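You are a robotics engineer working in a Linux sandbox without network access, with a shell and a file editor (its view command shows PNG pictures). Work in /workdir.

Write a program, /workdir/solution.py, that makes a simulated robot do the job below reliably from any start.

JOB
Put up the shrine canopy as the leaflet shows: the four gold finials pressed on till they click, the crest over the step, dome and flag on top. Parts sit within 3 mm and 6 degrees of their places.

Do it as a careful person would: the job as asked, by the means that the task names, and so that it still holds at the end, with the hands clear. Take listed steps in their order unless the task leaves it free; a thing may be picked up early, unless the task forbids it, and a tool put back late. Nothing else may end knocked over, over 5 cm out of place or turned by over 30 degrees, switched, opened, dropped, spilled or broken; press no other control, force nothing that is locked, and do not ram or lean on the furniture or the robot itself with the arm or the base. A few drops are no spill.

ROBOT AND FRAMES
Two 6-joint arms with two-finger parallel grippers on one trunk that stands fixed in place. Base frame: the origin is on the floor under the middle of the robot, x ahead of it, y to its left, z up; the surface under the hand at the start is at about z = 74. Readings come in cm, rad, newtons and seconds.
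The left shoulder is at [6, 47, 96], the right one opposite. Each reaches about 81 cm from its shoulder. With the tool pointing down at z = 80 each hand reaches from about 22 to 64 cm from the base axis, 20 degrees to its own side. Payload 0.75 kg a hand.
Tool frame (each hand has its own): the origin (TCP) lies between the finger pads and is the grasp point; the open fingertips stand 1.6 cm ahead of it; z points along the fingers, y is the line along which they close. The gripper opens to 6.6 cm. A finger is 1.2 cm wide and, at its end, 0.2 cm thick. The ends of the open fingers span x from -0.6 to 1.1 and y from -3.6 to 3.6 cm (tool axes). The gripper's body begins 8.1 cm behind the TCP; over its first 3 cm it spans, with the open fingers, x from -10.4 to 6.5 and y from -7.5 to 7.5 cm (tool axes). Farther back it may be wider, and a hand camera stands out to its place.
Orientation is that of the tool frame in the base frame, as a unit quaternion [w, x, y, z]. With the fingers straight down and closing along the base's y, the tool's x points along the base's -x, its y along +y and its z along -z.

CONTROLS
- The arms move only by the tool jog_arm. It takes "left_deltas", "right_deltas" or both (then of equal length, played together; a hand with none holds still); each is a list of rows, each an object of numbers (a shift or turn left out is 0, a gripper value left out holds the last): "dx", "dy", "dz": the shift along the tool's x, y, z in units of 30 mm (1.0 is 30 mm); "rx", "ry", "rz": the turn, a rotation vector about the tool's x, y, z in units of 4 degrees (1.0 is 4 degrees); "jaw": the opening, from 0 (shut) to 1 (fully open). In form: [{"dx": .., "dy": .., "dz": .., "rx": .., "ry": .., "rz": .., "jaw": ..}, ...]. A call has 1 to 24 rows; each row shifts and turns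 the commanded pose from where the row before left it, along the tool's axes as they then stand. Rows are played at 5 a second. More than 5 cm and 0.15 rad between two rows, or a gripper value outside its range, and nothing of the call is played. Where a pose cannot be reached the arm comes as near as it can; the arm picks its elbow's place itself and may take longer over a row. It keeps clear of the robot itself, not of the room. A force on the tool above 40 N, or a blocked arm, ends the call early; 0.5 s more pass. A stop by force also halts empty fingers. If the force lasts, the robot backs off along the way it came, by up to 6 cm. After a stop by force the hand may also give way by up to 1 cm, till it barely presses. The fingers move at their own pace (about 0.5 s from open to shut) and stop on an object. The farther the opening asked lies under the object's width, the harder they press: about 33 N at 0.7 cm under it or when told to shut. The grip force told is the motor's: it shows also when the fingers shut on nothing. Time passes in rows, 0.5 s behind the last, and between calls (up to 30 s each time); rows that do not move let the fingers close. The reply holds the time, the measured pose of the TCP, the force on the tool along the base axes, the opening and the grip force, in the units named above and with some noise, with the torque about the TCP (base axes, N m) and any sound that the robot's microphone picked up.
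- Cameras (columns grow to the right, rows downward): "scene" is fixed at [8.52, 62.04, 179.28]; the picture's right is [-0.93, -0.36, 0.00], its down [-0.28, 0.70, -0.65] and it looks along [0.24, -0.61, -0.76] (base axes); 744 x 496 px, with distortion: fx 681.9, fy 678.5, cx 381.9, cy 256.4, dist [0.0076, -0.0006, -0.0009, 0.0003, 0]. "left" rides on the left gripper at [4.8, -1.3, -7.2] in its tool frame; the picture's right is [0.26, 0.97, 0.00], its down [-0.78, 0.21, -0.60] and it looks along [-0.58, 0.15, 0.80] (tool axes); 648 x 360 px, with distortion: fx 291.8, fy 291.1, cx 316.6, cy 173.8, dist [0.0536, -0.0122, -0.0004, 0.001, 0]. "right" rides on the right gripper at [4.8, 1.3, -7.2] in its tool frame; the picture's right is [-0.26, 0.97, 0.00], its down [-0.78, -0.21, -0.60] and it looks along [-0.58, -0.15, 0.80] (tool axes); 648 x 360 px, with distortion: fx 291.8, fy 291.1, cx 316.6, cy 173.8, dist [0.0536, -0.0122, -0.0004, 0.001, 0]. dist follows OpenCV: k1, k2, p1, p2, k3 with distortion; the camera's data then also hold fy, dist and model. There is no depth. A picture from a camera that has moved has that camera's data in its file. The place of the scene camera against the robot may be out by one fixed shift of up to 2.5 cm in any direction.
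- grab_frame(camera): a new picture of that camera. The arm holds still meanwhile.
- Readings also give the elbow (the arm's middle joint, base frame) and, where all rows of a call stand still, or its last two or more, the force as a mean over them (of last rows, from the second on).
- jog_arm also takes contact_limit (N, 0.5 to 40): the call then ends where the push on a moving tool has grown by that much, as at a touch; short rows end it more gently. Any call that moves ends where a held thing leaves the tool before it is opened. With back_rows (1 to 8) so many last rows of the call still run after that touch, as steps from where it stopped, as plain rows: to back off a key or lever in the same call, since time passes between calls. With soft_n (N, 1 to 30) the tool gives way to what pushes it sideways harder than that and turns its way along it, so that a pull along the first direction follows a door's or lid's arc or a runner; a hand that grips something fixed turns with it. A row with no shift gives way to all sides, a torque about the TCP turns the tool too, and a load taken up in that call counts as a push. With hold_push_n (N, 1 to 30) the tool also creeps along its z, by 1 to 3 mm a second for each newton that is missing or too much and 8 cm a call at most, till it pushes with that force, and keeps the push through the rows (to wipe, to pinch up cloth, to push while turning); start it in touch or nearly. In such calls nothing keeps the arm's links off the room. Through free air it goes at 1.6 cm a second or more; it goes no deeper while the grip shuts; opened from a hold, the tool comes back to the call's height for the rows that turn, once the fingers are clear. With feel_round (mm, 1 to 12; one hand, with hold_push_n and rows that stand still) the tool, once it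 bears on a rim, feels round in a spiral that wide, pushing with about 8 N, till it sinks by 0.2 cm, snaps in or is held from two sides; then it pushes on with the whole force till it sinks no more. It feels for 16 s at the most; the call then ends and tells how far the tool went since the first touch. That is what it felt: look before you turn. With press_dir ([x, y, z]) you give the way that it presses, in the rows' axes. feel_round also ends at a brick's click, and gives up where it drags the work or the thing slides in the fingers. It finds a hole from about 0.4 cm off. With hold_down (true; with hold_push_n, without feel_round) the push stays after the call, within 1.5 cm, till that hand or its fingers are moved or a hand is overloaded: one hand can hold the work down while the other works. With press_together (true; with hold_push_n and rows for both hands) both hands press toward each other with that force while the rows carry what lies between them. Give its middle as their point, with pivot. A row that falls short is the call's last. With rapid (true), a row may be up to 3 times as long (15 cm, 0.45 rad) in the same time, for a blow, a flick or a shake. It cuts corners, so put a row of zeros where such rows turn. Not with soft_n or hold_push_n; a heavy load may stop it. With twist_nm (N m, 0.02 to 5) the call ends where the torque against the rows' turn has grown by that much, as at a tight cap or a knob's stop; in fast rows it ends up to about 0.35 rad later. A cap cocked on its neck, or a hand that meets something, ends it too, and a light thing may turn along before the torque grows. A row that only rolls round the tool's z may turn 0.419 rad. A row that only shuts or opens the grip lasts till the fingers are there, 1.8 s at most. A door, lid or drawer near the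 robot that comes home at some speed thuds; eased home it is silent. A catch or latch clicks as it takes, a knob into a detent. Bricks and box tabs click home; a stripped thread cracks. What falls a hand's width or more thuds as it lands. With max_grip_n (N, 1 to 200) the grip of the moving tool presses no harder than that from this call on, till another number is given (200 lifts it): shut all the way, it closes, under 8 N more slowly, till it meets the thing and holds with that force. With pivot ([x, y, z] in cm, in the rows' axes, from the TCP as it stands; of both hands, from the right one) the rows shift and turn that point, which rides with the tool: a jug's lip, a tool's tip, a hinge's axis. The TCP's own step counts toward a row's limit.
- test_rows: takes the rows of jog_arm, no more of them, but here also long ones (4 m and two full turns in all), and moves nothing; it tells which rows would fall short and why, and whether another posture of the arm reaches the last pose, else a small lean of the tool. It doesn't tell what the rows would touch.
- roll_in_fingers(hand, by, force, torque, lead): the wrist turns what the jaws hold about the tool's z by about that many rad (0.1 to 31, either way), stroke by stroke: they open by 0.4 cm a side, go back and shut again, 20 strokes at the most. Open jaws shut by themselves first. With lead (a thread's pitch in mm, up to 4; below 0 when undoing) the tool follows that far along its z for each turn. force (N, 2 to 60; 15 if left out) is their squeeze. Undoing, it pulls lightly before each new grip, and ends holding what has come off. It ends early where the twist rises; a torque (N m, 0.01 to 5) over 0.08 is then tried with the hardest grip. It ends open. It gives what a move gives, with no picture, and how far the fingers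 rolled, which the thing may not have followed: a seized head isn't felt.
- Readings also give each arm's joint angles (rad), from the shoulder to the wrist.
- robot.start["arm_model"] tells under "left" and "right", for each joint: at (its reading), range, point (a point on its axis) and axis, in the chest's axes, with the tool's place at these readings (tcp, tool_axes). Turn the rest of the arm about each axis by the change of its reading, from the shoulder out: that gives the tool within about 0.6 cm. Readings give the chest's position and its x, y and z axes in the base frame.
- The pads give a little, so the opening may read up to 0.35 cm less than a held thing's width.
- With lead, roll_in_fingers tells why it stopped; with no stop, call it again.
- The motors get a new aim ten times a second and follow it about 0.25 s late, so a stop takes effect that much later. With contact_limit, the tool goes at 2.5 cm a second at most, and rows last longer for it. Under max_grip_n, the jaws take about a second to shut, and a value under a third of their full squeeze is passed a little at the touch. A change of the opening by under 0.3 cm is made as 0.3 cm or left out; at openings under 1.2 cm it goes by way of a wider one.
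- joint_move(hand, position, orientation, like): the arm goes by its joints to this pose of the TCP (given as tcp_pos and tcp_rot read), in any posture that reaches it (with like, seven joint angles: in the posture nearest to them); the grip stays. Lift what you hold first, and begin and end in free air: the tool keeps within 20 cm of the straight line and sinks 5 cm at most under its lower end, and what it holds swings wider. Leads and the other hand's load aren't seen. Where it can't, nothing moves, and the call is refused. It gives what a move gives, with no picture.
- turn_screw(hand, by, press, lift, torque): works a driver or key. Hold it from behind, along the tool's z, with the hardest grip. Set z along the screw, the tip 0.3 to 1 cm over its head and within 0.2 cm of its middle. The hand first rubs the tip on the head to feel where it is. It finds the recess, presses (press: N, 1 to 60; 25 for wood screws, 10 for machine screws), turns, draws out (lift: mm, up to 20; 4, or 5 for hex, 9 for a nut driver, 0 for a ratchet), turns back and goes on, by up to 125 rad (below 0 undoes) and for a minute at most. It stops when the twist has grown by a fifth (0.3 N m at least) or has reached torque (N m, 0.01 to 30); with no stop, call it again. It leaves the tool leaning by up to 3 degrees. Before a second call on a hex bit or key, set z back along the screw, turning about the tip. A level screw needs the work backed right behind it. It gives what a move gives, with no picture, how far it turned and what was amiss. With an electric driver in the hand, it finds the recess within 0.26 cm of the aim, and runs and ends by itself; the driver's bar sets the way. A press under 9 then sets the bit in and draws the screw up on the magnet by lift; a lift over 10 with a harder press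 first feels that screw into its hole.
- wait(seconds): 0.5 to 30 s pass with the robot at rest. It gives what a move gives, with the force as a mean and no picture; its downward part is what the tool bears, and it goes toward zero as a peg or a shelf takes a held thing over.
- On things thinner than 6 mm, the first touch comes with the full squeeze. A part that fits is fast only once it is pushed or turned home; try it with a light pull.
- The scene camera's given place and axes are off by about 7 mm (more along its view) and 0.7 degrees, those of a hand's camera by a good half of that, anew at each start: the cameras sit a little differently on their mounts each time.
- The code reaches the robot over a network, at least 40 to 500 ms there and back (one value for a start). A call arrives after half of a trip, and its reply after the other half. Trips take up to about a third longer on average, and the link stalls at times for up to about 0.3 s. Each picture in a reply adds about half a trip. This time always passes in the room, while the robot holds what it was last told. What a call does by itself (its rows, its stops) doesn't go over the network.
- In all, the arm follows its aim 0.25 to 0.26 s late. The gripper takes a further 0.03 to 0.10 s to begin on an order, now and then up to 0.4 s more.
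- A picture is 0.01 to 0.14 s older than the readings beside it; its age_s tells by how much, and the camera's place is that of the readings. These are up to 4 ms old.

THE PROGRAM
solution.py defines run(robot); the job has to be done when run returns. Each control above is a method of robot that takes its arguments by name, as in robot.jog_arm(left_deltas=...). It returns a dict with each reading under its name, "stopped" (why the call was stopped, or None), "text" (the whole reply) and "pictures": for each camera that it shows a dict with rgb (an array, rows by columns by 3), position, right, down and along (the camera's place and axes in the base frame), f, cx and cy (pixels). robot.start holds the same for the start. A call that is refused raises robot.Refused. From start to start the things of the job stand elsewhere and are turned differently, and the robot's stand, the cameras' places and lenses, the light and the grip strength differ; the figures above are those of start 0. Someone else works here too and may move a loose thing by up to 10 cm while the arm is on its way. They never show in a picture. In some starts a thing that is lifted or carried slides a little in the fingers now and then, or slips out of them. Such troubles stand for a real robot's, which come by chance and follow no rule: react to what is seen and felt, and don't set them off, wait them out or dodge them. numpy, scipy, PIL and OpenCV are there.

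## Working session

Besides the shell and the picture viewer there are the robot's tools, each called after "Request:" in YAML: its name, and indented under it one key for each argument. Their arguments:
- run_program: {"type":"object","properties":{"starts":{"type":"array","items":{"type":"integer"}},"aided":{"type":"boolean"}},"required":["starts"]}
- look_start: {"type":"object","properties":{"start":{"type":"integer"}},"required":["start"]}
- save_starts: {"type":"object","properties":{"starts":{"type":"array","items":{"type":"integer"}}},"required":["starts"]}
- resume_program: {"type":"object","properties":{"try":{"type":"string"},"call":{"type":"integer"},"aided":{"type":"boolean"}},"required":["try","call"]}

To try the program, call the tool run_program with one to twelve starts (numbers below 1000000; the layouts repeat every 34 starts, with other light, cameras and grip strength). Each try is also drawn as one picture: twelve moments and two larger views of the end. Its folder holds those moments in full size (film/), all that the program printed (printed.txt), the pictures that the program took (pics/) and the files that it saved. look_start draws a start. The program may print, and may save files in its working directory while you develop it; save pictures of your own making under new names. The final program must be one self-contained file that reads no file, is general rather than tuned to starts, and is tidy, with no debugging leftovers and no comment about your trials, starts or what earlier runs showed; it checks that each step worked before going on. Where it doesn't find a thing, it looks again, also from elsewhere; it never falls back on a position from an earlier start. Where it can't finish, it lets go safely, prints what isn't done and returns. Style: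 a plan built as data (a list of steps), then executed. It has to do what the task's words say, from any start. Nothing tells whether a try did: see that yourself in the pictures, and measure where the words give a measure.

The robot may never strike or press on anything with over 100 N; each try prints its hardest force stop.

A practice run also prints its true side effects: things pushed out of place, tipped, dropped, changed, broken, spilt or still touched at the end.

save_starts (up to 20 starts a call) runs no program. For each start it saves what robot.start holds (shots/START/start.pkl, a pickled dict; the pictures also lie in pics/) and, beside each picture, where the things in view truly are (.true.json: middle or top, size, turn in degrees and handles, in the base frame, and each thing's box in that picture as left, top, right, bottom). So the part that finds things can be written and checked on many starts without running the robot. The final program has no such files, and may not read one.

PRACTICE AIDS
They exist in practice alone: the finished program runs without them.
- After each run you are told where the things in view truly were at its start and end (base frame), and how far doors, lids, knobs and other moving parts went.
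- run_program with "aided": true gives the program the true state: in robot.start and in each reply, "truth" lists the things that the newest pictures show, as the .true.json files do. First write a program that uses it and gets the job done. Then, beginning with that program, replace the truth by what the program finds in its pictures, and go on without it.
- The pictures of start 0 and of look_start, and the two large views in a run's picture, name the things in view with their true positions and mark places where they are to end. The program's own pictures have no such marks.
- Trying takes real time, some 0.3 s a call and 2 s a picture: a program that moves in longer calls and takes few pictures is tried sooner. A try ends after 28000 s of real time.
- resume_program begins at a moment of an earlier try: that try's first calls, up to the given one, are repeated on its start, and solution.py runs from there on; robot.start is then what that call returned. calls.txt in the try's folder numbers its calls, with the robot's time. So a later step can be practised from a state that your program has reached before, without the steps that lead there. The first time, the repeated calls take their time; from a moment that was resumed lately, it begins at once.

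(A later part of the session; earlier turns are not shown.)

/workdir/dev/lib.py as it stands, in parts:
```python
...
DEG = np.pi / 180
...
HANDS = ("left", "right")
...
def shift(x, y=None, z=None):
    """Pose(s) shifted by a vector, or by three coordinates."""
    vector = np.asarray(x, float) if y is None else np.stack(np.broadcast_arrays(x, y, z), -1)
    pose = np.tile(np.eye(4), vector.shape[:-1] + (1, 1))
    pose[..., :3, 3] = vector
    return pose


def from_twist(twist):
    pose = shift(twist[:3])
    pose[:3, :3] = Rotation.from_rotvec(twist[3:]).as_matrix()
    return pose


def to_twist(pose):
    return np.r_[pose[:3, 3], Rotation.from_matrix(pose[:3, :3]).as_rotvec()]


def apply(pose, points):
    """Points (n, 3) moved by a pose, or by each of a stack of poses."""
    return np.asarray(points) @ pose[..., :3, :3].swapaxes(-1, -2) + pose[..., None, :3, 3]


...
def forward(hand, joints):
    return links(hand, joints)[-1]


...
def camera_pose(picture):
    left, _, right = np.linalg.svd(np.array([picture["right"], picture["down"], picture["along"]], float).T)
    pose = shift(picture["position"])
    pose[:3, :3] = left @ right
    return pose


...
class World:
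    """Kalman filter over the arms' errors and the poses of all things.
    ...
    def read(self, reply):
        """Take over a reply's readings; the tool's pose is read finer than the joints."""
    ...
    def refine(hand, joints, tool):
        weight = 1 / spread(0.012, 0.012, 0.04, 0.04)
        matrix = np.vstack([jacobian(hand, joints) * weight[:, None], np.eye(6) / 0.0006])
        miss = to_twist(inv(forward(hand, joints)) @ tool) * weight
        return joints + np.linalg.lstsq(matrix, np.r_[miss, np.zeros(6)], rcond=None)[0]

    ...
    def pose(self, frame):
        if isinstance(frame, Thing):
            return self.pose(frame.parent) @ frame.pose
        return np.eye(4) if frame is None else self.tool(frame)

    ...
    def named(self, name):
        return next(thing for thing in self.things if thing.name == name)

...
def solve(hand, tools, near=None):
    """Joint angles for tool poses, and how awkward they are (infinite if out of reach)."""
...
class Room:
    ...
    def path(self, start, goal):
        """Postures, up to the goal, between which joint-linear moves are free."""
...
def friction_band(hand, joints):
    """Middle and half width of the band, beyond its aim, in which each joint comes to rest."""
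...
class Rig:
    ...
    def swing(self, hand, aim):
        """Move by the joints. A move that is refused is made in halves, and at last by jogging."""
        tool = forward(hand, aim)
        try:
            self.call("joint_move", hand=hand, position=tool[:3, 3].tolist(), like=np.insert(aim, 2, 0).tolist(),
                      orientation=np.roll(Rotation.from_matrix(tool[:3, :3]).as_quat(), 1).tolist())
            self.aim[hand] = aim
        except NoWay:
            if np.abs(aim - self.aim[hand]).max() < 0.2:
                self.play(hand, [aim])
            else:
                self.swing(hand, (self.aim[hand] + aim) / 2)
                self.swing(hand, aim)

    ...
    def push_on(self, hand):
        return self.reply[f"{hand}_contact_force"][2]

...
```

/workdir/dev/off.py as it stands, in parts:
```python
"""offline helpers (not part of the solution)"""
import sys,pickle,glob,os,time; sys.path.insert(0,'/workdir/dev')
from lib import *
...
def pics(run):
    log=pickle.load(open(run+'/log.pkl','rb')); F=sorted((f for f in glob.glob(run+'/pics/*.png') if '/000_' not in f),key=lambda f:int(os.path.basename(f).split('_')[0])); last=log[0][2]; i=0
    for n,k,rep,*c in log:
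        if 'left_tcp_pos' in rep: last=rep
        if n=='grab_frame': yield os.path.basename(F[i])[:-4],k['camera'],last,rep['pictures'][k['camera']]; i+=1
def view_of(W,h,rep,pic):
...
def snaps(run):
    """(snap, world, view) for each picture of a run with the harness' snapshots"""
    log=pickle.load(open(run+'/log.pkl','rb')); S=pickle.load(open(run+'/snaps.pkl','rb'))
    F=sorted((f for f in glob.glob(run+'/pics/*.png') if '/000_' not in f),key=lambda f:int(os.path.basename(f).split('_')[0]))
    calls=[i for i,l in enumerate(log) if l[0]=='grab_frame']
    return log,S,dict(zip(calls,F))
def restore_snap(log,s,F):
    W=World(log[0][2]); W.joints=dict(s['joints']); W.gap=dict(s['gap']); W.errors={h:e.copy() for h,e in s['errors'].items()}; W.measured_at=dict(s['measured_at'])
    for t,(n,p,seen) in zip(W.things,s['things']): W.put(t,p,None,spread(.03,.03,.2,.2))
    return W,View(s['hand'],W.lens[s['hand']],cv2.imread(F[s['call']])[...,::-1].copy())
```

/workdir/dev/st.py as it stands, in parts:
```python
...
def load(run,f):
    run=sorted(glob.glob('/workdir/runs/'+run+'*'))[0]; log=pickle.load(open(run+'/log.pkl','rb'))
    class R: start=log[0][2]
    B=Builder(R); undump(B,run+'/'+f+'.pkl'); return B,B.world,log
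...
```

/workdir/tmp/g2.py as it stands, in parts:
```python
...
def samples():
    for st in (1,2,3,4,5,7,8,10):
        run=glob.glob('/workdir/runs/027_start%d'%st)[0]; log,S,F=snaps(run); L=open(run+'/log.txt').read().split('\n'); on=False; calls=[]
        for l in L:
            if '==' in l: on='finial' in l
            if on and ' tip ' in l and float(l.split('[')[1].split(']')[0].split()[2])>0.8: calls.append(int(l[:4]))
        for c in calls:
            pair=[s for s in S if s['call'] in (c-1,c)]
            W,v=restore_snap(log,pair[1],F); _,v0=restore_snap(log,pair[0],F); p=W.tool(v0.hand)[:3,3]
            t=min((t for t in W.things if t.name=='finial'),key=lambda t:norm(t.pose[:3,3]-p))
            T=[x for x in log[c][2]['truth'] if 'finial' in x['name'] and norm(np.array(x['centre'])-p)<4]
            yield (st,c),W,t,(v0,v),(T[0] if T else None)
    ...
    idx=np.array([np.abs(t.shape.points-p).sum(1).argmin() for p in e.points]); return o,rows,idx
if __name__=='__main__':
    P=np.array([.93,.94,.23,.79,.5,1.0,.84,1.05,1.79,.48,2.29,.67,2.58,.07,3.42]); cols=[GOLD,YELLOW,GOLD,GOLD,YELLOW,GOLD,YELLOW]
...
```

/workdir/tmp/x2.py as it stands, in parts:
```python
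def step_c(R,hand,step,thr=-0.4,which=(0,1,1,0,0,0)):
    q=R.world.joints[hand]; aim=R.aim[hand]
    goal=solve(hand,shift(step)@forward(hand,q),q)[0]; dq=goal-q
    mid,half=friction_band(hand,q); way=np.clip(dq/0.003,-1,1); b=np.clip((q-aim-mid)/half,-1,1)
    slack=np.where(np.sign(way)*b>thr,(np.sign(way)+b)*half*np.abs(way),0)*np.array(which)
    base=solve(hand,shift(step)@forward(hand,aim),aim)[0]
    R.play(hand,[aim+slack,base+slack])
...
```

```bash
cd /workdir && awk '/== crest/,/== dome/' runs/029_start11/log.txt | cut -c1-190 | head -70
```

```text
 826 == crest t 879.9 cpu 153
 826 crest right 9 cost 0.7 0.0 [0.  0.  2.3]
 849    tip [-0.01 -0.24  3.06] rot [ 0.13 -9.02 -0.3 ] [-7.4, -17.0, -3.8] 20/29 41/41 71/120 196/266 [([30.5, 0.9, 96.0], 9)]
 852    tip [ 0.2  -0.2   1.08] rot [ 0.07 -9.13  0.05] [13.8, 28.9, 4.1] 25/28 29/31 37/81 196/260 [([30.5, 0.6, 94.0], 9)]
 857    tip [ 0.17 -0.15 -0.07] rot [-0.07 -8.67  0.09] [12.6, 26.3, 5.9] 28/30 26/26 42/80 198/250 [([30.6, 0.7, 92.8], 9)]
 860    tip [ 0.16 -0.15 -0.07] rot [ 0.03 -8.41  0.17] [11.5, 27.0, 6.1] 28/30 25/26 42/81 189/243 [([30.6, 0.7, 92.8], 8)]
 863    tip [ 0.17 -0.04 -0.49] rot [ 0.1  -8.15  0.18] [12.3, 24.5, 3.5] 22/25 22/23 41/82 186/242 [([30.7, 0.6, 92.4], 8)]
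 866    tip [ 0.08  0.01 -0.18] rot [ 0.28 -7.99  0.12] [-6.5, -13.2, -6.4] 22/23 22/22 38/80 192/244 [([30.7, 0.7, 92.7], 8)]
 869    tip [-0.12  0.09  0.34] rot [ 0.59 -7.23  0.05] [-7.9, -16.3, -7.4] 28/30 27/31 45/92 193/251 [([30.8, 0.9, 93.2], 7)]
 872    tip [-0.33 -0.18 -0.03] rot [ 0.26  0.26 -0.08] [9.7, 19.9, 4.3] 20/22 25/26 40/79 192/239 [([30.5, 0.7, 92.6], 0)]
 876    tip [ 0.3  -0.16  1.13] rot [ 0.1  -9.    0.15] [-12.2, -25.7, -4.7] 20/22 26/29 39/77 214/277 [([30.6, 0.6, 94.0], 9)]
 882    tip [ 0.27 -0.24 -0.06] rot [ 0.35 -8.68  0.13] [11.9, 23.7, 8.2] 28/30 26/28 39/76 209/242 [([30.5, 0.7, 92.8], 9)]
 887    tip [ 0.17 -0.28  1.77] rot [ 0.47 -8.55 -0.1 ] [-8.3, -18.0, -5.0] 23/25 37/39 49/88 179/241 [([30.4, 0.7, 94.6], 9)]
 890    tip [ 0.22 -0.22  1.35] rot [-0.03 -8.96 -0.05] [-2.4, -5.4, 1.2] 23/24 37/38 41/80 180/230 [([30.5, 0.7, 94.2], 9)]
 895    tip [ 0.1  -0.16 -0.08] rot [ 0.1  -8.6   0.07] [12.7, 26.3, 6.2] 27/30 24/28 44/83 164/209 [([30.6, 0.8, 92.8], 9)]
 898    tip [ 0.08 -0.09 -0.18] rot [ 0.17 -8.45  0.11] [12.4, 25.8, 5.3] 26/28 21/21 43/82 165/204 [([30.7, 0.8, 92.7], 8)]
 901    tip [ 0.14 -0.05 -0.44] rot [ 0.25 -8.25  0.06] [11.5, 24.8, 4.2] 24/25 16/18 43/80 146/188 [([30.7, 0.7, 92.5], 8)]
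 904    tip [ 0.04 -0.01 -0.05] rot [ 0.47 -7.97  0.06] [-6.2, -13.8, -6.9] 22/23 21/21 39/82 144/196 [([30.7, 0.8, 92.8], 8)]
 907    tip [-0.22 -0.09 -0.1 ] rot [-0.01  0.49  0.21] [10.6, 22.4, 3.6] 20/21 19/22 43/83 146/196 [([30.7, 0.8, 92.5], 1)]
 911    tip [ 0.06 -0.15  1.21] rot [-0.26 -8.82 -0.1 ] [-11.3, -25.5, -7.0] 21/23 31/33 44/86 154/217 [([30.6, 0.9, 94.1], 9)]
 917    tip [ 0.09 -0.04 -0.2 ] rot [-0.07 -8.77 -0.45] [13.4, 27.7, 5.5] 24/26 22/22 42/82 157/186 [([30.7, 0.8, 92.7], 9)]
 920    tip [ 0.08 -0.05 -0.21] rot [-0.04 -8.91 -0.48] [14.0, 26.9, 5.1] 22/24 21/22 37/78 153/198 [([30.7, 0.8, 92.7], 9)]
 923    tip [ 0.17 -0.05 -0.68] rot [-0.04 -8.84 -0.47] [13.0, 27.6, 3.1] 22/22 17/19 37/78 154/185 [([30.6, 0.7, 92.2], 9)]
 926    tip [ 0.08 -0.03 -0.34] rot [ 0.13 -8.58 -0.39] [-5.0, -11.8, -5.7] 25/25 20/22 47/85 154/192 [([30.7, 0.8, 92.6], 8)]
 929    tip [-0.17  0.08  0.49] rot [ 0.57 -7.64 -0.49] [-7.8, -18.2, -6.7] 21/29 24/31 44/94 157/198 [([30.8, 1.0, 93.4], 8)]
 932    tip [-0.36 -0.16 -0.03] rot [ 0.21  0.46 -0.03] [9.6, 21.2, 5.6] 22/22 20/21 42/83 153/195 [([30.6, 0.8, 92.6], 1)]
 937    tip [-0.48 -0.25  1.93] rot [ 0.03  0.7  -0.12] [0.8, -0.6, -4.8] 22/29 38/40 54/98 178/227 [([30.5, 0.9, 94.5], 1)]
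 940    tip [ 0.2  -0.19  1.05] rot [ 0.   -9.14  0.04] [-12.2, -25.2, -7.1] 21/24 29/30 41/81 176/217 [([30.5, 0.7, 93.9], 9)]
 945    tip [ 0.22 -0.17 -0.07] rot [ 0.3  -8.78  0.25] [11.8, 26.3, 5.2] 27/30 24/24 38/78 150/188 [([30.6, 0.7, 92.8], 9)]
 948    tip [ 0.14 -0.03 -0.29] rot [ 0.37 -8.62  0.12] [11.4, 25.0, 3.7] 21/21 17/17 37/77 139/180 [([30.7, 0.8, 92.6], 9)]
 951    tip [ 0.18 -0.04 -0.68] rot [ 0.22 -8.52  0.22] [12.0, 25.9, 4.2] 20/22 19/19 35/79 146/187 [([30.7, 0.7, 92.2], 8)]
 954    tip [ 0.08 -0.01 -0.23] rot [ 0.33 -7.83  0.14] [-5.4, -12.5, -6.8] 22/23 17/17 42/80 138/187 [([30.7, 0.8, 92.7], 8)]
 957    tip [-0.13  0.08  0.55] rot [ 0.59 -7.38  0.03] [-8.1, -17.9, -7.2] 23/30 29/30 45/95 176/201 [([30.8, 1.0, 93.4], 7)]
 960    tip [-0.34 -0.15 -0.04] rot [ 0.21  0.46 -0.11] [10.5, 21.3, 4.5] 23/28 20/22 40/82 155/183 [([30.6, 0.8, 92.6], 1)]
 964    tip [ 0.34 -0.14  1.17] rot [ 0.07 -8.95  0.13] [-11.4, -25.6, -5.9] 22/23 29/32 40/83 191/223 [([30.6, 0.6, 94.0], 9)]
 970    tip [ 0.24 -0.18 -0.07] rot [ 0.05 -9.03  0.25] [12.2, 26.4, 6.3] 26/30 25/25 40/80 177/196 [([30.6, 0.7, 92.8], 9)]
 973    tip [ 0.26 -0.19 -0.07] rot [ 0.25 -8.66  0.33] [11.6, 25.2, 6.1] 26/30 26/27 45/83 170/197 [([30.5, 0.6, 92.8], 9)]
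 976    tip [ 0.24 -0.18 -0.07] rot [ 0.41 -8.01  0.35] [11.1, 23.2, 8.6] 26/27 22/23 43/81 167/195 [([30.6, 0.7, 92.8], 8)]
 981    tip [ 0.21 -0.2   1.73] rot [ 0.51 -7.66  0.16] [-8.5, -19.1, -5.3] 21/23 37/40 46/89 199/235 [([30.5, 0.7, 94.6], 8)]
 984    tip [ 0.27 -0.22  1.  ] rot [-0.07 -9.16  0.15] [-10.4, -20.3, -5.0] 27/30 28/32 40/80 191/235 [([30.5, 0.7, 93.9], 9)]
 989    tip [ 0.23 -0.18 -0.09] rot [-0.12 -9.16  0.39] [9.7, 21.9, 9.0] 26/28 25/29 40/79 187/210 [([30.6, 0.7, 92.8], 9)]
 992    tip [ 0.22 -0.18 -0.08] rot [-0.09 -9.11  0.44] [8.2, 19.1, 3.7] 28/29 26/29 40/79 189/218 [([30.6, 0.7, 92.8], 9)]
 995    tip [ 0.19 -0.06 -0.35] rot [-0.07 -8.85  0.39] [11.2, 23.6, 4.4] 24/28 19/19 36/79 172/195 [([30.7, 0.7, 92.6], 9)]
 998    tip [0.03 0.01 0.25] rot [ 0.37 -8.04  0.35] [-6.7, -15.9, -5.8] 28/30 28/31 38/86 184/215 [([30.7, 0.9, 93.1], 8)]
1001    tip [-0.33 -0.16 -0.05] rot [0.11 0.02 0.36] [10.6, 21.9, 4.5] 23/25 21/23 44/85 177/197 [([30.6, 0.9, 92.6], 0)]
1005    tip [ 0.15 -0.22  1.08] rot [-0.21 -9.12 -0.14] [-11.0, -25.4, -6.8] 23/29 32/34 40/83 183/235 [([30.5, 0.8, 94.0], 9)]
1010    tip [ 0.14 -0.21 -0.08] rot [-0.1  -9.19  0.09] [12.5, 27.3, 7.0] 27/30 25/28 38/78 172/210 [([30.5, 0.8, 92.8], 9)]
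1015    tip [ 0.1  -0.27  1.68] rot [-0.3  -9.12 -0.05] [-9.0, -19.6, -5.2] 25/29 33/40 39/84 125/152 [([30.5, 0.9, 94.6], 9)]
1015 !! TROUBLE the crest does not go in | fit bring run
1026    tip [-0.13 -0.21  3.2 ] rot [-0.08  9.21 -0.03] [6.0, 11.6, 0.5] 22/28 40/46 83/129 173/194 [([30.5, 0.2, 96.0], 9)]
1029    tip [-0.31 -0.12  1.1 ] rot [-0.31  8.84  0.19] [-2.1, -5.2, 1.1] 19/21 34/43 58/99 149/165 [([30.6, 0.4, 93.9], 8)]
1035    tip [-0.52 -0.06 -0.34] rot [-0.23  9.18  0.28] [2.2, 4.2, 5.8] 20/21 25/40 44/88 121/152 [([30.6, 0.6, 92.5], 9)]
1038    tip [-0.39 -0.08 -0.6 ] rot [-0.25  9.91  0.54] [8.9, 16.8, 11.1] 18/21 26/36 40/83 121/156 [([30.6, 0.3, 92.3], 9)]
1041    tip [-0.32 -0.14 -0.56] rot [-0.33  9.79  0.64] [8.9, 18.2, 11.8] 16/22 24/34 35/77 119/158 [([30.5, -0.1, 92.3], 9)]
1044    tip [-0.24 -0.2  -0.56] rot [-0.46 10.02  0.58] [8.6, 21.0, 12.0] 16/21 29/40 26/81 105/165 [([30.4, -0.3, 92.3], 9)]
1047    tip [ 0.08 -0.13 -0.52] rot [ 0.01 -0.89  0.48] [-7.7, -16.5, -3.9] 21/21 28/35 38/78 108/141 [([30.4, 0.0, 92.0], 2)]
1050    tip [ 0.04 -0.12 -0.93] rot [0.32 0.49 0.35] [9.9, 20.4, 5.0] 18/29 24/34 40/77 127/148 [([30.4, 0.2, 91.6], 1)]
1055    seated [ 0.06 -0.06  0.02 -0.73  0.69  0.19] 53/61 29/38 [([30.6, 0.3, 91.6], 0)]
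1055 == dome t 1086.2 cpu 187
```

```bash
cd /workdir && cat > tmp/b1.py <<'EOF'
import sys; sys.path.insert(0,'/workdir/dev')
from off import *
np.set_printoptions(precision=1,suppress=True,linewidth=200)
def trace(run):
    log=pickle.load(open(run+'/log.pkl','rb')); W=World(log[0][2]); aim=dict(W.joints); out=[]
    for c,(n,k,rep) in enumerate(log):
        if 'clock' not in rep or n=='grab_frame': continue
        before=dict(W.joints); W.read(rep)
        if rep.get('stopped'): aim=dict(W.joints); continue
        if n=='joint_move': aim[k['hand']]=np.delete(k['like'],2); continue
        if n!='jog_arm': continue
        for h in HANDS:
            rows=k.get(h+'_deltas')
            if not rows: continue
            T=forward(h,aim[h]); a0=aim[h]
            for r in rows: T=T@from_twist(np.array([r.get(x,0) for x in('dx','dy','dz','rx','ry','rz')])*np.repeat([3,4*DEG],3))
            aim[h]=solve(h,T,aim[h])[0]
            if any('dx' in r for r in rows): out.append((c,h,before[h],W.joints[h],a0,aim[h],np.array(rep[h+'_contact_force'])))
    return out
if __name__=='__main__':
  for c,h,b,q,a0,a,f in trace(glob.glob('/workdir/runs/'+sys.argv[1])[0]):
    if int(sys.argv[2])<=c<=int(sys.argv[3]):
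        m,hf=friction_band(h,q)
        print(c,h[0],'moved',(q-b)[:5]*1000,'q-aim-mid',(q-a-m)[:5]*1000,'half',hf[1:3]*1000,f)
  print(q)
EOF
python3 tmp/b1.py 029_start11 845 905
```

```text
850 r moved [  -1.8  -54.1  171.5    1.8 -113.4] q-aim-mid [  4.1  30.3 -17.5  -5.5  11.4] half [22.3  6. ] [13.8 28.9  4.1]
853 r moved [ -2.7  -6.7  26.    4.7 -21.3] q-aim-mid [ 0.3 23.4 -8.5  0.2  3.1] half [22.3  6. ] [11.9 28.7  4.1]
854 r moved [  0.1  -2.2  18.1  -0.6 -14.2] q-aim-mid [ -0.8  27.4 -13.8  -1.1   7.8] half [22.3  6. ] [13.4 28.4  3.3]
855 r moved [ -0.1  -9.8  28.9   0.9 -27.7] q-aim-mid [ -2.   19.4 -16.9  -0.9   8.4] half [22.2  6. ] [12.6 26.3  5.9]
858 r moved [  0.  -12.9  24.4  -0.  -18.8] q-aim-mid [  2.3  18.1 -16.9  -0.7  11.6] half [22.2  6. ] [11.5 27.   6.1]
861 r moved [ -1.4  -4.2  20.8  -0.4 -19.8] q-aim-mid [  0.9  27.7 -26.2  -0.8  15.5] half [22.2  6. ] [12.3 24.5  3.5]
864 r moved [ -0.6   0.6 -11.   -0.1   5.2] q-aim-mid [-1.6 11.5 -6.  -0.8  6.1] half [22.2  6. ] [ -6.5 -13.2  -6.4]
867 r moved [  0.3  -0.5 -16.8  -0.3   7.9] q-aim-mid [-2.6 -0.5 -1.4 -1.   3.9] half [22.2  6. ] [ -7.9 -16.3  -7.4]
870 r moved [ -18.8 -151.3  293.    59.2 -257.3] q-aim-mid [  5.4  18.  -11.3  -8.7   6.9] half [21.5  6. ] [ 9.7 19.9  4.3]
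873 r moved [ -1.   -0.9 -53.8   5.2  58.8] q-aim-mid [-2.5 22.6  7.9  0.8 -2.4] half [21.5  6. ] [-2.4 -2.6 -7.5]
874 r moved [  23.5  180.7 -317.8  -71.4  281.3] q-aim-mid [ -2.6 -22.1   7.4   0.7  -3.8] half [22.3  6. ] [-12.2 -25.7  -4.7]
877 r moved [  0.2   0.5  12.1  -1.7 -10.2] q-aim-mid [  1.3  12.9 -13.2  -0.8  10.5] half [22.3  6. ] [ 9.5 22.2  3.9]
878 r moved [ 0.1 -0.2  0.  -0.1 -1.7] q-aim-mid [ -1.7  15.1 -21.   -1.7  15.9] half [22.3  6. ] [ 8.1 15.1  3.5]
879 r moved [  1.3  -3.7  24.9   1.6 -17.3] q-aim-mid [-2.3 23.2 -5.6 -0.9  5.9] half [22.3  6. ] [13.4 28.8  4. ]
880 r moved [  0.6 -11.4  30.1   0.1 -28.9] q-aim-mid [-1.5  2.7  0.7 -1.4 -1.5] half [22.2  6. ] [11.9 23.7  8.2]
883 r moved [  1.2   7.8 -74.1  -1.3  63.7] q-aim-mid [ -1.  -32.3  27.5  -0.6 -16.9] half [22.2  6. ] [-11.7 -25.3  -6.9]
888 r moved [-3.6 11.7 -8.5  4.9  5.7] q-aim-mid [  2.1 -21.4  -1.3  -1.9   2.1] half [22.3  6. ] [-2.4 -5.4  1.2]
891 r moved [  0.2  -1.5  24.    0.5 -19.6] q-aim-mid [  2.8  29.  -20.4  -1.2  14.6] half [22.3  6. ] [11.7 26.2  3.5]
892 r moved [ -0.4  -1.   12.2  -0.3 -14. ] q-aim-mid [  1.9  24.5 -13.5  -1.8   5.9] half [22.3  6. ] [12.1 27.6  3.3]
893 r moved [  0.4 -11.6  37.9   0.3 -33.6] q-aim-mid [  1.6  23.2 -23.6  -2.4  12.6] half [22.3  6. ] [12.7 26.3  6.2]
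896 r moved [ -0.7  -8.5  17.8  -0.9 -15.3] q-aim-mid [  1.9  27.3 -31.4  -2.9  18.2] half [22.2  6. ] [12.4 25.8  5.3]
899 r moved [  0.  -11.5  29.8  -0.2 -22.3] q-aim-mid [  1.5  27.2 -26.9  -3.   16.1] half [22.2  6. ] [11.5 24.8  4.2]
902 r moved [ -0.9   0.2 -12.7   0.7   5.9] q-aim-mid [ -1.1  12.3 -11.8  -2.2   9. ] half [22.2  6. ] [ -6.2 -13.8  -6.9]
905 r moved [ -24.6 -147.6  275.1   68.1 -254.5] q-aim-mid [  0.7  25.3 -23.8  -2.9  13.1] half [21.5  6. ] [10.6 22.4  3.6]
[ 0.8  0.3  1.3  0.4  1.1 -0.7]
```

```bash
cd /workdir && cat dev/off.py | head -60; cat > tmp/b2.py <<'EOF'
import sys; sys.path.insert(0,'/workdir/dev'); sys.path.insert(0,'/workdir/tmp')
from b1 import *
run='/workdir/runs/029_start11'
log,S,F=snaps(run)
tr={c:(b,q,a0,a) for c,h,b,q,a0,a,f in trace(run)}
for c in (852,857,860,863,876):
    s=min(S,key=lambda s:abs(s['call']-c)); W,v=restore_snap(log,s,F)
    cr=W.named('crest'); roof=W.named('roof'); mouth=W.pose(roof)@shift(-2,-6.8,1)
    tip=apply(inv(mouth)@W.pose(cr),[(-2,0,-1)])[0]
    step=mouth[:3,:3]@((.35,0,-.6)-tip); q=W.joints['right']+W.errors['right'][0]
    j,_=solve('right',shift(step)@forward('right',q),q)
    print(c,tip*10,step*10,(j-q)*1000,'aim-q',(tr[c+1][3]-tr[c+1][0])*1000, 'a0-q',(tr[c+1][2]-tr[c+1][0])*1000)
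EOF
python3 tmp/b2.py
```

```text
"""offline helpers (not part of the solution)"""
import sys,pickle,glob,os,time; sys.path.insert(0,'/workdir/dev')
from lib import *
np.set_printoptions(precision=2,suppress=True,linewidth=200)
def add_truth(W,truth,sig=1.):
    t={}
    for x in truth: t.setdefault(x['name'],x)
    P=lambda x,dy,z:shift(x['centre'][0],x['centre'][1],z)@turn(2,x['yaw']*DEG)@shift(0,dy,0)
    s=spread(.3*sig,.03,.1,1.*sig); put=lambda n,p,s=s:W.put(W.named(n),p,None,s)
    put('plinth',P(t['canopy plinth'],.9,74)); put('parts tray',P(t['back screen'],-11,74)); put('roof tray',P(t['canopy roof'],-5,74))
    d=t.get('dome')
    if d and d['tilt']<5: put('dome',P(d,0,d['foot_top_z'][0]+1.2))
    d=t.get('saffron flag')
    if d and d['tilt']>80: put('flag',P(d,0,d['centre'][2]+.08)@turn(0,d['tilt']*DEG)@shift(-1.35,0,-2.05),spread(.4,.1,5,5))
def pics(run):
    log=pickle.load(open(run+'/log.pkl','rb')); F=sorted((f for f in glob.glob(run+'/pics/*.png') if '/000_' not in f),key=lambda f:int(os.path.basename(f).split('_')[0])); last=log[0][2]; i=0
    for n,k,rep,*c in log:
        if 'left_tcp_pos' in rep: last=rep
        if n=='grab_frame': yield os.path.basename(F[i])[:-4],k['camera'],last,rep['pictures'][k['camera']]; i+=1
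def view_of(W,h,rep,pic):
    W.read(rep); W.joints[h]=W.refine(h,W.joints[h],camera_pose(pic)@inv(W.lens[h].mount))
    return View(h,W.lens[h],pic['rgb'])
def overlay(W,v,sc=2,robot=False,things=None,title=''):
    things=W.things if things is None else things
    placed=W.in_camera(v.hand,things); im=cv2.resize(np.clip(v.image,0,255).astype(np.uint8)[...,::-1],None,fx=sc,fy=sc,interpolation=cv2.INTER_CUBIC)
    px=lambda p:tuple(np.round(((p+.5)*sc-.5)*16).astype(int))
    if things:
        e=visible_edges(v.lens,placed,len(things))
        if len(e.owners):
            poses=np.array([p for _,p in placed]); rot=poses[e.owners,:3,:3]
            P=np.einsum('nij,nj->ni',rot,e.points)+poses[e.owners,:3,3]; n=edge_normals(v.lens,P,np.einsum('nij,nj->ni',rot,e.tangents)); u=v.lens.project(P)
            o=v.find_edges(u,n,e.sides,np.full(len(u),2.5))
            for a,b in zip(u,o): cv2.circle(im,px(a),int(8*sc),(255,0,255) if not np.isfinite(b) else (255,255,0) if abs(b)<.6 else (255,0,0),-1,cv2.LINE_AA,4)
    if robot:
        for s,p in placed[len(things):]:
            for q in s.pieces:
                P=apply(p,np.vstack([q.lower,q.upper])); k=len(q.lower)
                for i,j in [(i,(i+1)%k) for i in range(k)]+[(k+i,k+(i+1)%k) for i in range(k)]+[(i,k+i) for i in range(k)]:
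                    L=P[i]+np.linspace(0,1,12)[:,None]*(P[j]-P[i]); L=L[L[:,2]>.8]
                    if len(L)>1: cv2.polylines(im,[((v.lens.project(L)+.5)*sc).astype(np.int32)],False,(0,255,0),1)
    im=im[::-1,::-1].copy(); cv2.putText(im,title,(5,18),0,.6,(255,0,255),2); return im
def sheet(ims,cols,out='/workdir/tmp/m1.png'):
    ims=list(ims); H=max(i.shape[0] for i in ims); Wd=max(i.shape[1] for i in ims)
    ims=[np.pad(i,((0,H-i.shape[0]),(0,Wd-i.shape[1]),(0,0))) for i in ims]
    while len(ims)%cols: ims.append(np.zeros_like(ims[0]))
    cv2.imwrite(out,np.vstack([np.hstack(ims[i:i+cols]) for i in range(0,len(ims),cols)]))
def cal18(W):
    W.errors['left'][0]=np.radians([-.2,.5,-.5,-.4,2.2,-2.9]); W.errors['right'][0]=np.radians([.4,.6,-1.1,-1.3,1.5,2.2])
    W.errors['left'][1]=np.r_[-.36,.3,.45,np.radians([-.28,-.05,.17])]; W.errors['right'][1]=np.r_[-.02,-.2,-.44,np.radians([-.22,-.31,-.12])]
    for k in(0,18): W.cov[k:k+12,k:k+12]*=.05
def errs(W): return ' | '.join('%s %s %s'%(np.degrees(e[0]).round(1),e[1,:3].round(2),np.degrees(e[1,3:]).round(1)) for e in W.errors.values())
def snaps(run):
    """(snap, world, view) for each picture of a run with the harness' snapshots"""
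    log=pickle.load(open(run+'/log.pkl','rb')); S=pickle.load(open(run+'/snaps.pkl','rb'))
    F=sorted((f for f in glob.glob(run+'/pics/*.png') if '/000_' not in f),key=lambda f:int(os.path.basename(f).split('_')[0]))
    calls=[i for i,l in enumerate(log) if l[0]=='grab_frame']
    return log,S,dict(zip(calls,F))
def restore_snap(log,s,F):
    W=World(log[0][2]); W.joints=dict(s['joints']); W.gap=dict(s['gap']); W.errors={h:e.copy() for h,e in s['errors'].items()}; W.measured_at=dict(s['measured_at'])
    for t,(n,p,seen) in zip(W.things,s['things']): W.put(t,p,None,spread(.03,.03,.2,.2))
852 [ 2.  -2.  10.8] [  2.   -1.5 -16.8] [ -4.3 -16.7  88.    0.5 -71.5   0.4] aim-q [ -3.  -59.   28.8   4.  -23.7  -3.9] a0-q [ -4.1 -59.3  11.9   4.9 -10.6  -3.9]
857 [ 1.7 -1.5 -0.7] [ 1.5 -1.8 -5.3] [ -3.8  -9.7  35.8  -0.2 -26.3  -2.2] aim-q [ -2.2 -59.8  35.6   0.1 -29.7  -2.3] a0-q [  2.  -48.3  11.2   0.4  -7.7   1.3]
860 [ 1.6 -1.5 -0.7] [ 1.5 -2.  -5.3] [ -3.9  -9.6  35.8  -0.2 -26.4  -2.3] aim-q [ -2.3 -60.6  41.3  -0.1 -34.6  -2.9] a0-q [ -2.3 -46.9  11.2   0.1 -10.9  -1.6]
863 [ 1.7 -0.4 -4.9] [ 0.3 -1.8 -1.1] [ -2.  -10.4  23.2  -0.1 -12.9  -1.2] aim-q [  1.1 -39.7 -10.7   0.2  -0.3  -2.3] a0-q [ -0.9 -56.5  20.5   0.3 -14.8  -3. ]
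876 [ 3.  -1.6 11.3] [  1.5  -0.6 -17.3] [ -2.9 -11.1  78.8   0.7 -67.7   1.9] aim-q [ -1.1 -41.3  19.6  -1.4 -20.   -2.5] a0-q [  2.6  -6.8 -13.1  -1.3   4.6  -0.9]
```

```bash
cd /workdir && cat >> tmp/b2.py <<'EOF'
np.set_printoptions(precision=3)
for c in (853,854,855,858): print(c,[np.array([r.get(x,0) for x in('dx','dy','dz','rx','ry','rz')]) for r in log[c][1]['right_deltas']])
s=min(S,key=lambda s:abs(s['call']-857)); W,v=restore_snap(log,s,F)
print(W.joints['right'],tr[858][0],tr[858][1],tr[858][2],tr[858][3])
print([ (c,log[c][0]) for c in range(838,853)])
EOF
python3 tmp/b2.py | tail -7; diff <(sed -n '/def aims/,/def swing/p' tmp/src_027/60_rig.py) <(sed -n '/def aims/,/def swing/p' src/60_rig.py)
```

```text
876 [ 3.  -1.6 11.3] [  1.5  -0.6 -17.3] [ -2.9 -11.1  78.8   0.7 -67.7   1.9] aim-q [ -1.1 -41.3  19.6  -1.4 -20.   -2.5] a0-q [  2.6  -6.8 -13.1  -1.3   4.6  -0.9]
853 [array([-0.063,  0.076,  0.031, -0.015,  0.055, -0.027]), array([ 0.035, -0.062,  0.135,  0.004,  0.003, -0.006]), array([0, 0, 0, 0, 0, 0])]
854 [array([-0.018,  0.001, -0.004,  0.009, -0.023,  0.033]), array([-0.009,  0.022,  0.119,  0.001, -0.   , -0.006]), array([0, 0, 0, 0, 0, 0])]
855 [array([-0.015, -0.002,  0.016, -0.014,  0.02 , -0.008]), array([-0.02 ,  0.011,  0.131,  0.001, -0.   , -0.005]), array([-0.022,  0.013,  0.131, -0.001, -0.001, -0.007]), array([0, 0, 0, 0, 0, 0])]
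858 [array([-0.009, -0.029, -0.143,  0.06 , -0.11 ,  0.004]), array([ 0.038, -0.044,  0.184,  0.004,  0.003, -0.009]), array([0, 0, 0, 0, 0, 0])]
[ 1.132  0.857  0.642 -0.084  1.769 -0.521] [ 1.129  0.856  0.642 -0.086  1.769 -0.521] [ 1.129  0.843  0.667 -0.086  1.751 -0.522] [ 1.131  0.808  0.654 -0.086  1.762 -0.52 ] [ 1.126  0.796  0.678 -0.086  1.74  -0.524]
[(838, 'jog_arm'), (839, 'jog_arm'), (840, 'grab_frame'), (841, 'joint_move'), (842, 'joint_move'), (843, 'joint_move'), (844, 'wait'), (845, 'grab_frame'), (846, 'joint_move'), (847, 'wait'), (848, 'grab_frame'), (849, 'grab_frame'), (850, 'jog_arm'), (851, 'grab_frame'), (852, 'grab_frame')]
```

```bash
cd /workdir && cat > tmp/b3.py <<'EOF'
import sys; sys.path.insert(0,'/workdir/dev')
from off import *
np.set_printoptions(precision=1,suppress=True,linewidth=200)
for run in sorted(glob.glob('/workdir/runs/'+sys.argv[1]+'*')):
    log=pickle.load(open(run+'/log.pkl','rb')); W=World(log[0][2]); D={h:[] for h in HANDS}
    for c,(n,k,rep) in enumerate(log):
        if n=='grab_frame':
            h=k['camera']; pic=rep['pictures'][h]; tool=camera_pose(pic)@inv(W.lens[h].mount)
            q=W.refine(h,W.joints[h],tool); d=to_twist(inv(forward(h,W.joints[h]))@tool)
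            D[h].append(np.r_[(q-W.joints[h])*1000,d[:3]*10,d[3:]*1000])
            if len(sys.argv)>2 and int(sys.argv[2])<=c<=int(sys.argv[3]): print(c,h,D[h][-1])
        elif 'left_tcp_pos' in rep: W.read(rep)
    for h in HANDS: print(run[-10:],h[0],'med',np.median(D[h],0),'sd',np.std(D[h],0))
EOF
python3 tmp/b3.py 029; python3 tmp/b3.py 029_start11 845 880
```

```text
29_start11 l med [ 1.8 -0.3 -0.9  0.6 -0.9  0.9 -1.3 -0.8 -0.1 -1.1 -1.5 -0.4] sd [1.2 0.8 1.3 0.9 0.8 0.4 0.7 0.6 0.5 0.7 0.7 0.7]
29_start11 r med [ 3.4 -0.6 -0.2  1.4  0.   0.8 -1.6  1.9 -0.2 -1.5 -0.3 -1. ] sd [1.  1.2 1.2 0.9 0.8 0.6 0.8 0.7 0.6 0.7 0.6 0.6]
29_start12 l med [ 0.3  0.3 -0.6  0.  -0.4 -0.1  0.4 -0.1  0.2  0.7  0.3  0.6] sd [1.  0.6 0.8 0.5 0.4 0.4 0.6 0.6 0.3 0.6 0.5 0.5]
29_start12 r med [-0.3 -0.3  0.5  0.3  0.3  0.1  0.3  0.3 -0.2 -1.4 -0.1  0.8] sd [0.7 0.7 1.2 0.6 0.9 0.3 0.6 0.4 0.4 0.5 0.5 0.6]
29_start13 l med [-0.4 -0.5  1.5 -0.3  0.6 -0.5  0.8 -0.5 -0.2 -0.1  0.5  0.7] sd [1.1 0.5 1.1 0.4 0.5 0.4 0.6 0.9 0.4 0.5 0.6 0.5]
29_start13 r med [-0.9  1.3 -1.   0.  -0.6 -0.3 -0.3 -0.9  0.2 -1.3  0.4 -0. ] sd [1.3 1.2 1.2 0.6 0.7 0.5 0.6 0.8 0.6 0.5 0.5 0.6]
29_start14 l med [ 1.  -0.2  0.7  0.2 -0.   0.4 -0.3 -0.8 -0.2 -0.8  0.  -0.7] sd [0.9 0.7 0.8 0.2 0.6 0.4 0.5 0.5 0.3 0.7 0.7 0.6]
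29_start14 r med [ 0.8  1.  -1.5  0.4 -0.5  0.3 -1.   0.1  0.2 -0.4  0.5  0.3] sd [0.9 0.9 1.1 0.4 0.8 0.4 0.7 0.5 0.4 0.6 0.7 0.7]
029_start2 l med [ 1.2  0.   0.   0.5 -0.2  0.6 -0.8  0.3  0.1 -0.4 -1.  -0.4] sd [0.9 0.7 1.1 0.6 0.9 0.3 0.7 0.7 0.4 0.6 0.6 0.5]
029_start2 r med [ 0.1  0.3  0.1 -0.  -0.   0.1  0.   0.2  0.1  0.1 -0.2  0.1] sd [0.9 1.  1.3 0.7 0.9 0.4 0.6 0.8 0.4 0.7 0.8 0.6]
029_start5 l med [-0.9  1.2 -1.3 -0.1 -0.8 -0.2 -0.3  0.9  0.5  1.2 -0.5 -0.2] sd [1.1 0.7 0.9 0.3 0.6 0.5 0.6 0.6 0.4 0.8 0.9 0.7]
029_start5 r med [ 0.3 -1.2  1.5  0.2  0.7  0.4  1.   0.6  0.   0.6 -0.3  0.8] sd [1.3 1.2 1.5 0.5 0.8 0.5 0.7 0.6 0.5 0.6 0.8 0.7]
029_start8 l med [ 1.4 -0.   0.1  0.6 -0.1  0.6 -0.6  0.8 -0.1 -1.2  0.4 -0.6] sd [0.9 0.7 1.2 0.4 0.8 0.4 0.8 0.8 0.4 1.  0.8 0.7]
029_start8 r med [ 0.2 -0.3  0.1  0.  -0.  -0.2 -0.4  0.5 -0.2 -0.9 -0.5 -0.8] sd [1.7 0.8 1.5 1.  1.  0.6 0.8 0.8 0.4 0.9 0.9 0.6]
029_start9 l med [-1.1  1.4 -0.8  0.2 -0.8 -0.3  0.3  1.2  0.7  0.6 -0.1  0. ] sd [1.3 1.  1.4 0.4 1.  0.5 0.7 0.7 0.4 0.6 0.7 0.7]
029_start9 r med [-0.2 -1.2  2.   0.3  0.6  0.1  1.3  0.6 -0.2 -1.2 -0.5  0.5] sd [1.3 1.2 1.6 0.6 1.4 0.6 0.9 0.7 0.5 0.8 0.7 0.7]
845 right [ 3.7  0.5 -0.3  1.9 -0.5  1.6 -1.7  2.1 -0.1 -2.2 -0.5 -0.6]
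848 right [ 3.6  0.4 -0.5  2.1 -0.6  1.7 -1.8  2.1 -0.2 -2.5 -1.  -0.4]
849 left [ 2.2 -1.1 -0.   1.6 -0.5  1.  -1.3 -0.7  0.9 -0.2 -1.1 -0.2]
851 right [ 3.4  0.5 -0.3  2.6 -0.3  1.1 -1.7  2.1 -0.1 -3.8 -1.1 -1.4]
852 left [ 2.1 -1.4 -0.4  1.8 -0.8  1.2 -1.5 -0.7  0.7 -1.1 -1.7  0. ]
856 right [ 3.6  0.9 -0.5  1.8 -0.6  0.9 -1.9  2.   0.1 -2.1  0.3 -1.9]
857 left [ 2.9 -0.8 -0.2  2.  -1.2  0.8 -1.5 -0.5  1.3 -0.5 -1.9  0.6]
859 right [ 3.7  0.1 -0.4  1.8 -0.1  1.1 -1.6  2.2 -0.3 -1.8 -0.4 -1.4]
860 left [ 3.  -0.9 -0.3  2.  -1.1  0.8 -1.6 -0.6  1.3 -0.4 -1.6  0.9]
862 right [ 3.5  0.6 -0.3  1.6 -0.   1.3 -1.6  2.1 -0.  -2.   0.9 -0.8]
863 left [ 2.8 -0.7  0.   2.2 -1.2  1.1 -1.5 -0.5  1.3 -0.4 -2.3 -0.3]
865 right [ 3.8  0.1 -0.3  1.6  0.1  0.9 -1.6  2.2 -0.4 -1.4  0.1 -2. ]
866 left [ 2.6 -0.7 -0.2  2.3 -1.3  1.  -1.5 -0.4  1.2 -0.7 -2.8  0.2]
868 right [ 3.6  0.5 -0.4  1.8 -0.4  1.1 -1.7  2.1 -0.1 -1.8 -0.7 -1.3]
869 left [ 2.8 -0.7 -0.3  1.9 -1.4  0.9 -1.5 -0.4  1.2 -0.9 -1.8  0.5]
871 right [ 3.5  0.4 -1.   2.  -0.4  1.2 -1.9  1.9 -0.2 -2.2 -0.6 -0.5]
872 left [ 2.5 -1.1 -0.5  2.  -0.9  0.9 -1.6 -0.6  0.9 -0.4 -1.7  0.8]
875 right [ 3.7  0.4 -0.5  1.6 -0.2  1.2 -1.7  2.  -0.2 -1.8  0.5 -1.1]
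876 left [ 2.6 -1.  -0.5  2.  -1.2  0.9 -1.6 -0.5  1.  -0.7 -1.8  0.8]
29_start11 l med [ 1.8 -0.3 -0.9  0.6 -0.9  0.9 -1.3 -0.8 -0.1 -1.1 -1.5 -0.4] sd [1.2 0.8 1.3 0.9 0.8 0.4 0.7 0.6 0.5 0.7 0.7 0.7]
29_start11 r med [ 3.4 -0.6 -0.2  1.4  0.   0.8 -1.6  1.9 -0.2 -1.5 -0.3 -1. ] sd [1.  1.2 1.2 0.9 0.8 0.6 0.8 0.7 0.6 0.7 0.6 0.6]
```

```bash
cd /workdir && cat > tmp/b4.py <<'EOF'
import sys; sys.path.insert(0,'/workdir/dev')
from off import *
np.set_printoptions(precision=2,suppress=True,linewidth=200)
def data(run,hand):
    log=pickle.load(open(run+'/log.pkl','rb')); out=[]; last=log[0][2]
    for c,(n,k,rep) in enumerate(log):
        if 'left_tcp_pos' in rep: last=rep; lc=c
        if c==0 or n=='grab_frame' and k['camera']==hand:
            pic=rep['pictures'][hand]; q=np.delete(last[hand+'_joint angles'],2)
            T=shift(last[hand+'_tcp_pos']); T[:3,:3]=Rotation.from_quat(np.roll(last[hand+'_tcp_rot'],-1)).as_matrix()
            out.append((c,q,T,camera_pose(pic),lc,pic))
    return out
if __name__=='__main__':
  for run in sorted(glob.glob('/workdir/runs/'+sys.argv[1]+'*'))[:4]:
    for h in HANDS:
        D=data(run,h); F=np.array([forward(h,d[1]) for d in D]); T=np.array([d[2] for d in D]); C=np.array([d[3] for d in D])
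        a=(T-F)[:,:3,3]*10; m1=(inv(T)@C)[:,:3,3]*10; m2=(inv(F)@C)[:,:3,3]*10
        print(run[-10:],h[0],'read-fk base',a.mean(0),a.std(0),'first',a[0],'| cam in read',m1.mean(0),m1.std(0),m1[0],'| cam in fk',m2.mean(0),m2.std(0),m2[0])
        # cam = T@mount + base offset
        for nm,X in(('read',T),('fk',F)):
            A=np.concatenate([X[:,:3,:3],np.tile(np.eye(3),(len(X),1,1))],2).reshape(-1,6); b=(C-X)[:,:3,3].ravel()*10
            s=np.linalg.lstsq(A,b,rcond=None)[0]; print('     ',nm,s,'res',(b-A@s).reshape(-1,3).std(0))
  print({k:v for k,v in D[5][5].items() if k!='rgb'})
EOF
python3 tmp/b4.py 029
```

```text
29_start11 l read-fk base [ 0.02 -0.09  0.04] [0.31 0.26 0.39] first [ 0.24  0.24 -0.26] | cam in read [ 48.6  -13.7  -72.28] [0.65 0.62 0.56] [ 49.83 -13.06 -72.49] | cam in fk [ 48.56 -13.75 -72.26] [0.69 0.66 0.61] [ 49.61 -12.89 -72.19]
      read [ 48.32 -12.82 -72.39  -1.36  -0.2   -0.08] res [0.18 0.17 0.19]
      fk [ 48.3  -12.87 -72.43  -1.34  -0.27  -0.13] res [0.26 0.24 0.37]
29_start11 r read-fk base [-0.02  0.08  0.01] [0.29 0.23 0.37] first [0.22 0.25 0.59] | cam in read [ 48.06  14.02 -72.1 ] [0.83 0.69 0.58] [ 49.55  12.33 -71.96] | cam in fk [ 48.02  14.09 -72.04] [0.86 0.74 0.65] [ 49.34  12.61 -72.54]
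      read [ 47.86  12.7  -71.89  -1.77   0.1    0.29] res [0.17 0.15 0.16]
      fk [ 47.83  12.74 -71.79  -1.81   0.1    0.33] res [0.24 0.21 0.35]
29_start12 l read-fk base [0.04 0.05 0.03] [0.33 0.32 0.41] first [ 0.06  0.3  -0.15] | cam in read [ 48.09 -13.12 -71.9 ] [0.6  0.53 0.3 ] [ 47.61 -13.52 -72.03] | cam in fk [ 48.06 -13.1  -71.91] [0.69 0.61 0.42] [ 47.45 -13.21 -71.94]
      read [ 48.29 -12.8  -72.38   0.67  -0.75  -0.05] res [0.14 0.16 0.21]
      fk [ 48.29 -12.78 -72.44   0.72  -0.77  -0.09] res [0.29 0.3  0.42]
29_start12 r read-fk base [0.02 0.04 0.04] [0.27 0.27 0.36] first [-0.04  0.21  0.24] | cam in read [ 48.37  11.83 -72.87] [0.64 0.42 0.39] [ 47.96  11.56 -72.59] | cam in fk [ 48.36  11.88 -72.86] [0.65 0.46 0.44] [ 48.07  11.62 -72.81]
      read [ 48.3   12.81 -72.41   0.65  -1.16   0.26] res [0.15 0.18 0.15]
      fk [ 48.32  12.83 -72.47   0.66  -1.09   0.21] res [0.23 0.23 0.32]
29_start13 l read-fk base [ 0.01 -0.04  0.05] [0.27 0.24 0.38] first [-0.11  0.11 -0.28] | cam in read [ 48.57 -12.52 -72.69] [0.59 0.88 0.39] [ 47.76 -11.91 -72.62] | cam in fk [ 48.52 -12.55 -72.67] [0.61 0.9  0.43] [ 47.96 -11.78 -72.27]
      read [ 48.31 -12.78 -72.46   0.48   1.05  -0.14] res [0.17 0.17 0.2 ]
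      fk [ 48.28 -12.82 -72.42   0.49   1.03  -0.1 ] res [0.25 0.22 0.36]
29_start13 r read-fk base [0.05 0.05 0.06] [0.27 0.26 0.33] first [-0.28 -0.15  0.15] | cam in read [ 47.2   12.94 -72.31] [0.6  0.81 0.6 ] [ 47.21  14.11 -72.53] | cam in fk [ 47.17  13.   -72.28] [0.66 0.82 0.64] [ 47.52  13.95 -72.66]
      read [ 48.31  12.79 -72.46   0.97   1.25   0.24] res [0.17 0.17 0.19]
      fk [ 48.31  12.84 -72.36   0.99   1.25   0.33] res [0.24 0.25 0.29]
29_start14 l read-fk base [ 0.05  0.   -0.  ] [0.37 0.29 0.4 ] first [0.49 0.17 0.43] | cam in read [ 48.59 -12.89 -72.9 ] [0.53 0.54 0.29] [ 49.18 -12.17 -72.63] | cam in fk [ 48.59 -12.92 -72.86] [0.63 0.57 0.37] [ 48.74 -12.01 -73.03]
      read [ 48.33 -12.82 -72.41  -0.66   0.65  -0.06] res [0.18 0.17 0.21]
      fk [ 48.32 -12.86 -72.39  -0.6    0.66  -0.07] res [0.34 0.26 0.4 ]
29_start14 r read-fk base [ 0.01  0.01 -0.03] [0.28 0.29 0.32] first [ 0.53 -0.42 -0.15] | cam in read [ 48.1   13.63 -72.53] [0.66 0.52 0.43] [ 49.08  13.76 -72.79] | cam in fk [ 48.07  13.65 -72.47] [0.69 0.55 0.48] [ 48.66  13.45 -72.55]
      read [ 48.34  12.8  -72.4   -0.64   1.04   0.24] res [0.18 0.18 0.19]
      fk [ 48.26  12.81 -72.42  -0.7    1.02   0.15] res [0.24 0.25 0.3 ]
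{'position': array([ 50.04, -32.68, 105.59]), 'right': array([ 0.98, -0.2 , -0.  ]), 'down': array([-0.16, -0.8 ,  0.57]), 'along': array([-0.11, -0.56, -0.82]), 'f': 291.8, 'cx': 316.6, 'cy': 173.8, 'fy': 291.1, 'dist': array([ 0.05, -0.01, -0.  ,  0.  ,  0.  ]), 'model': 'radial', 'age_s': 0.041}
```

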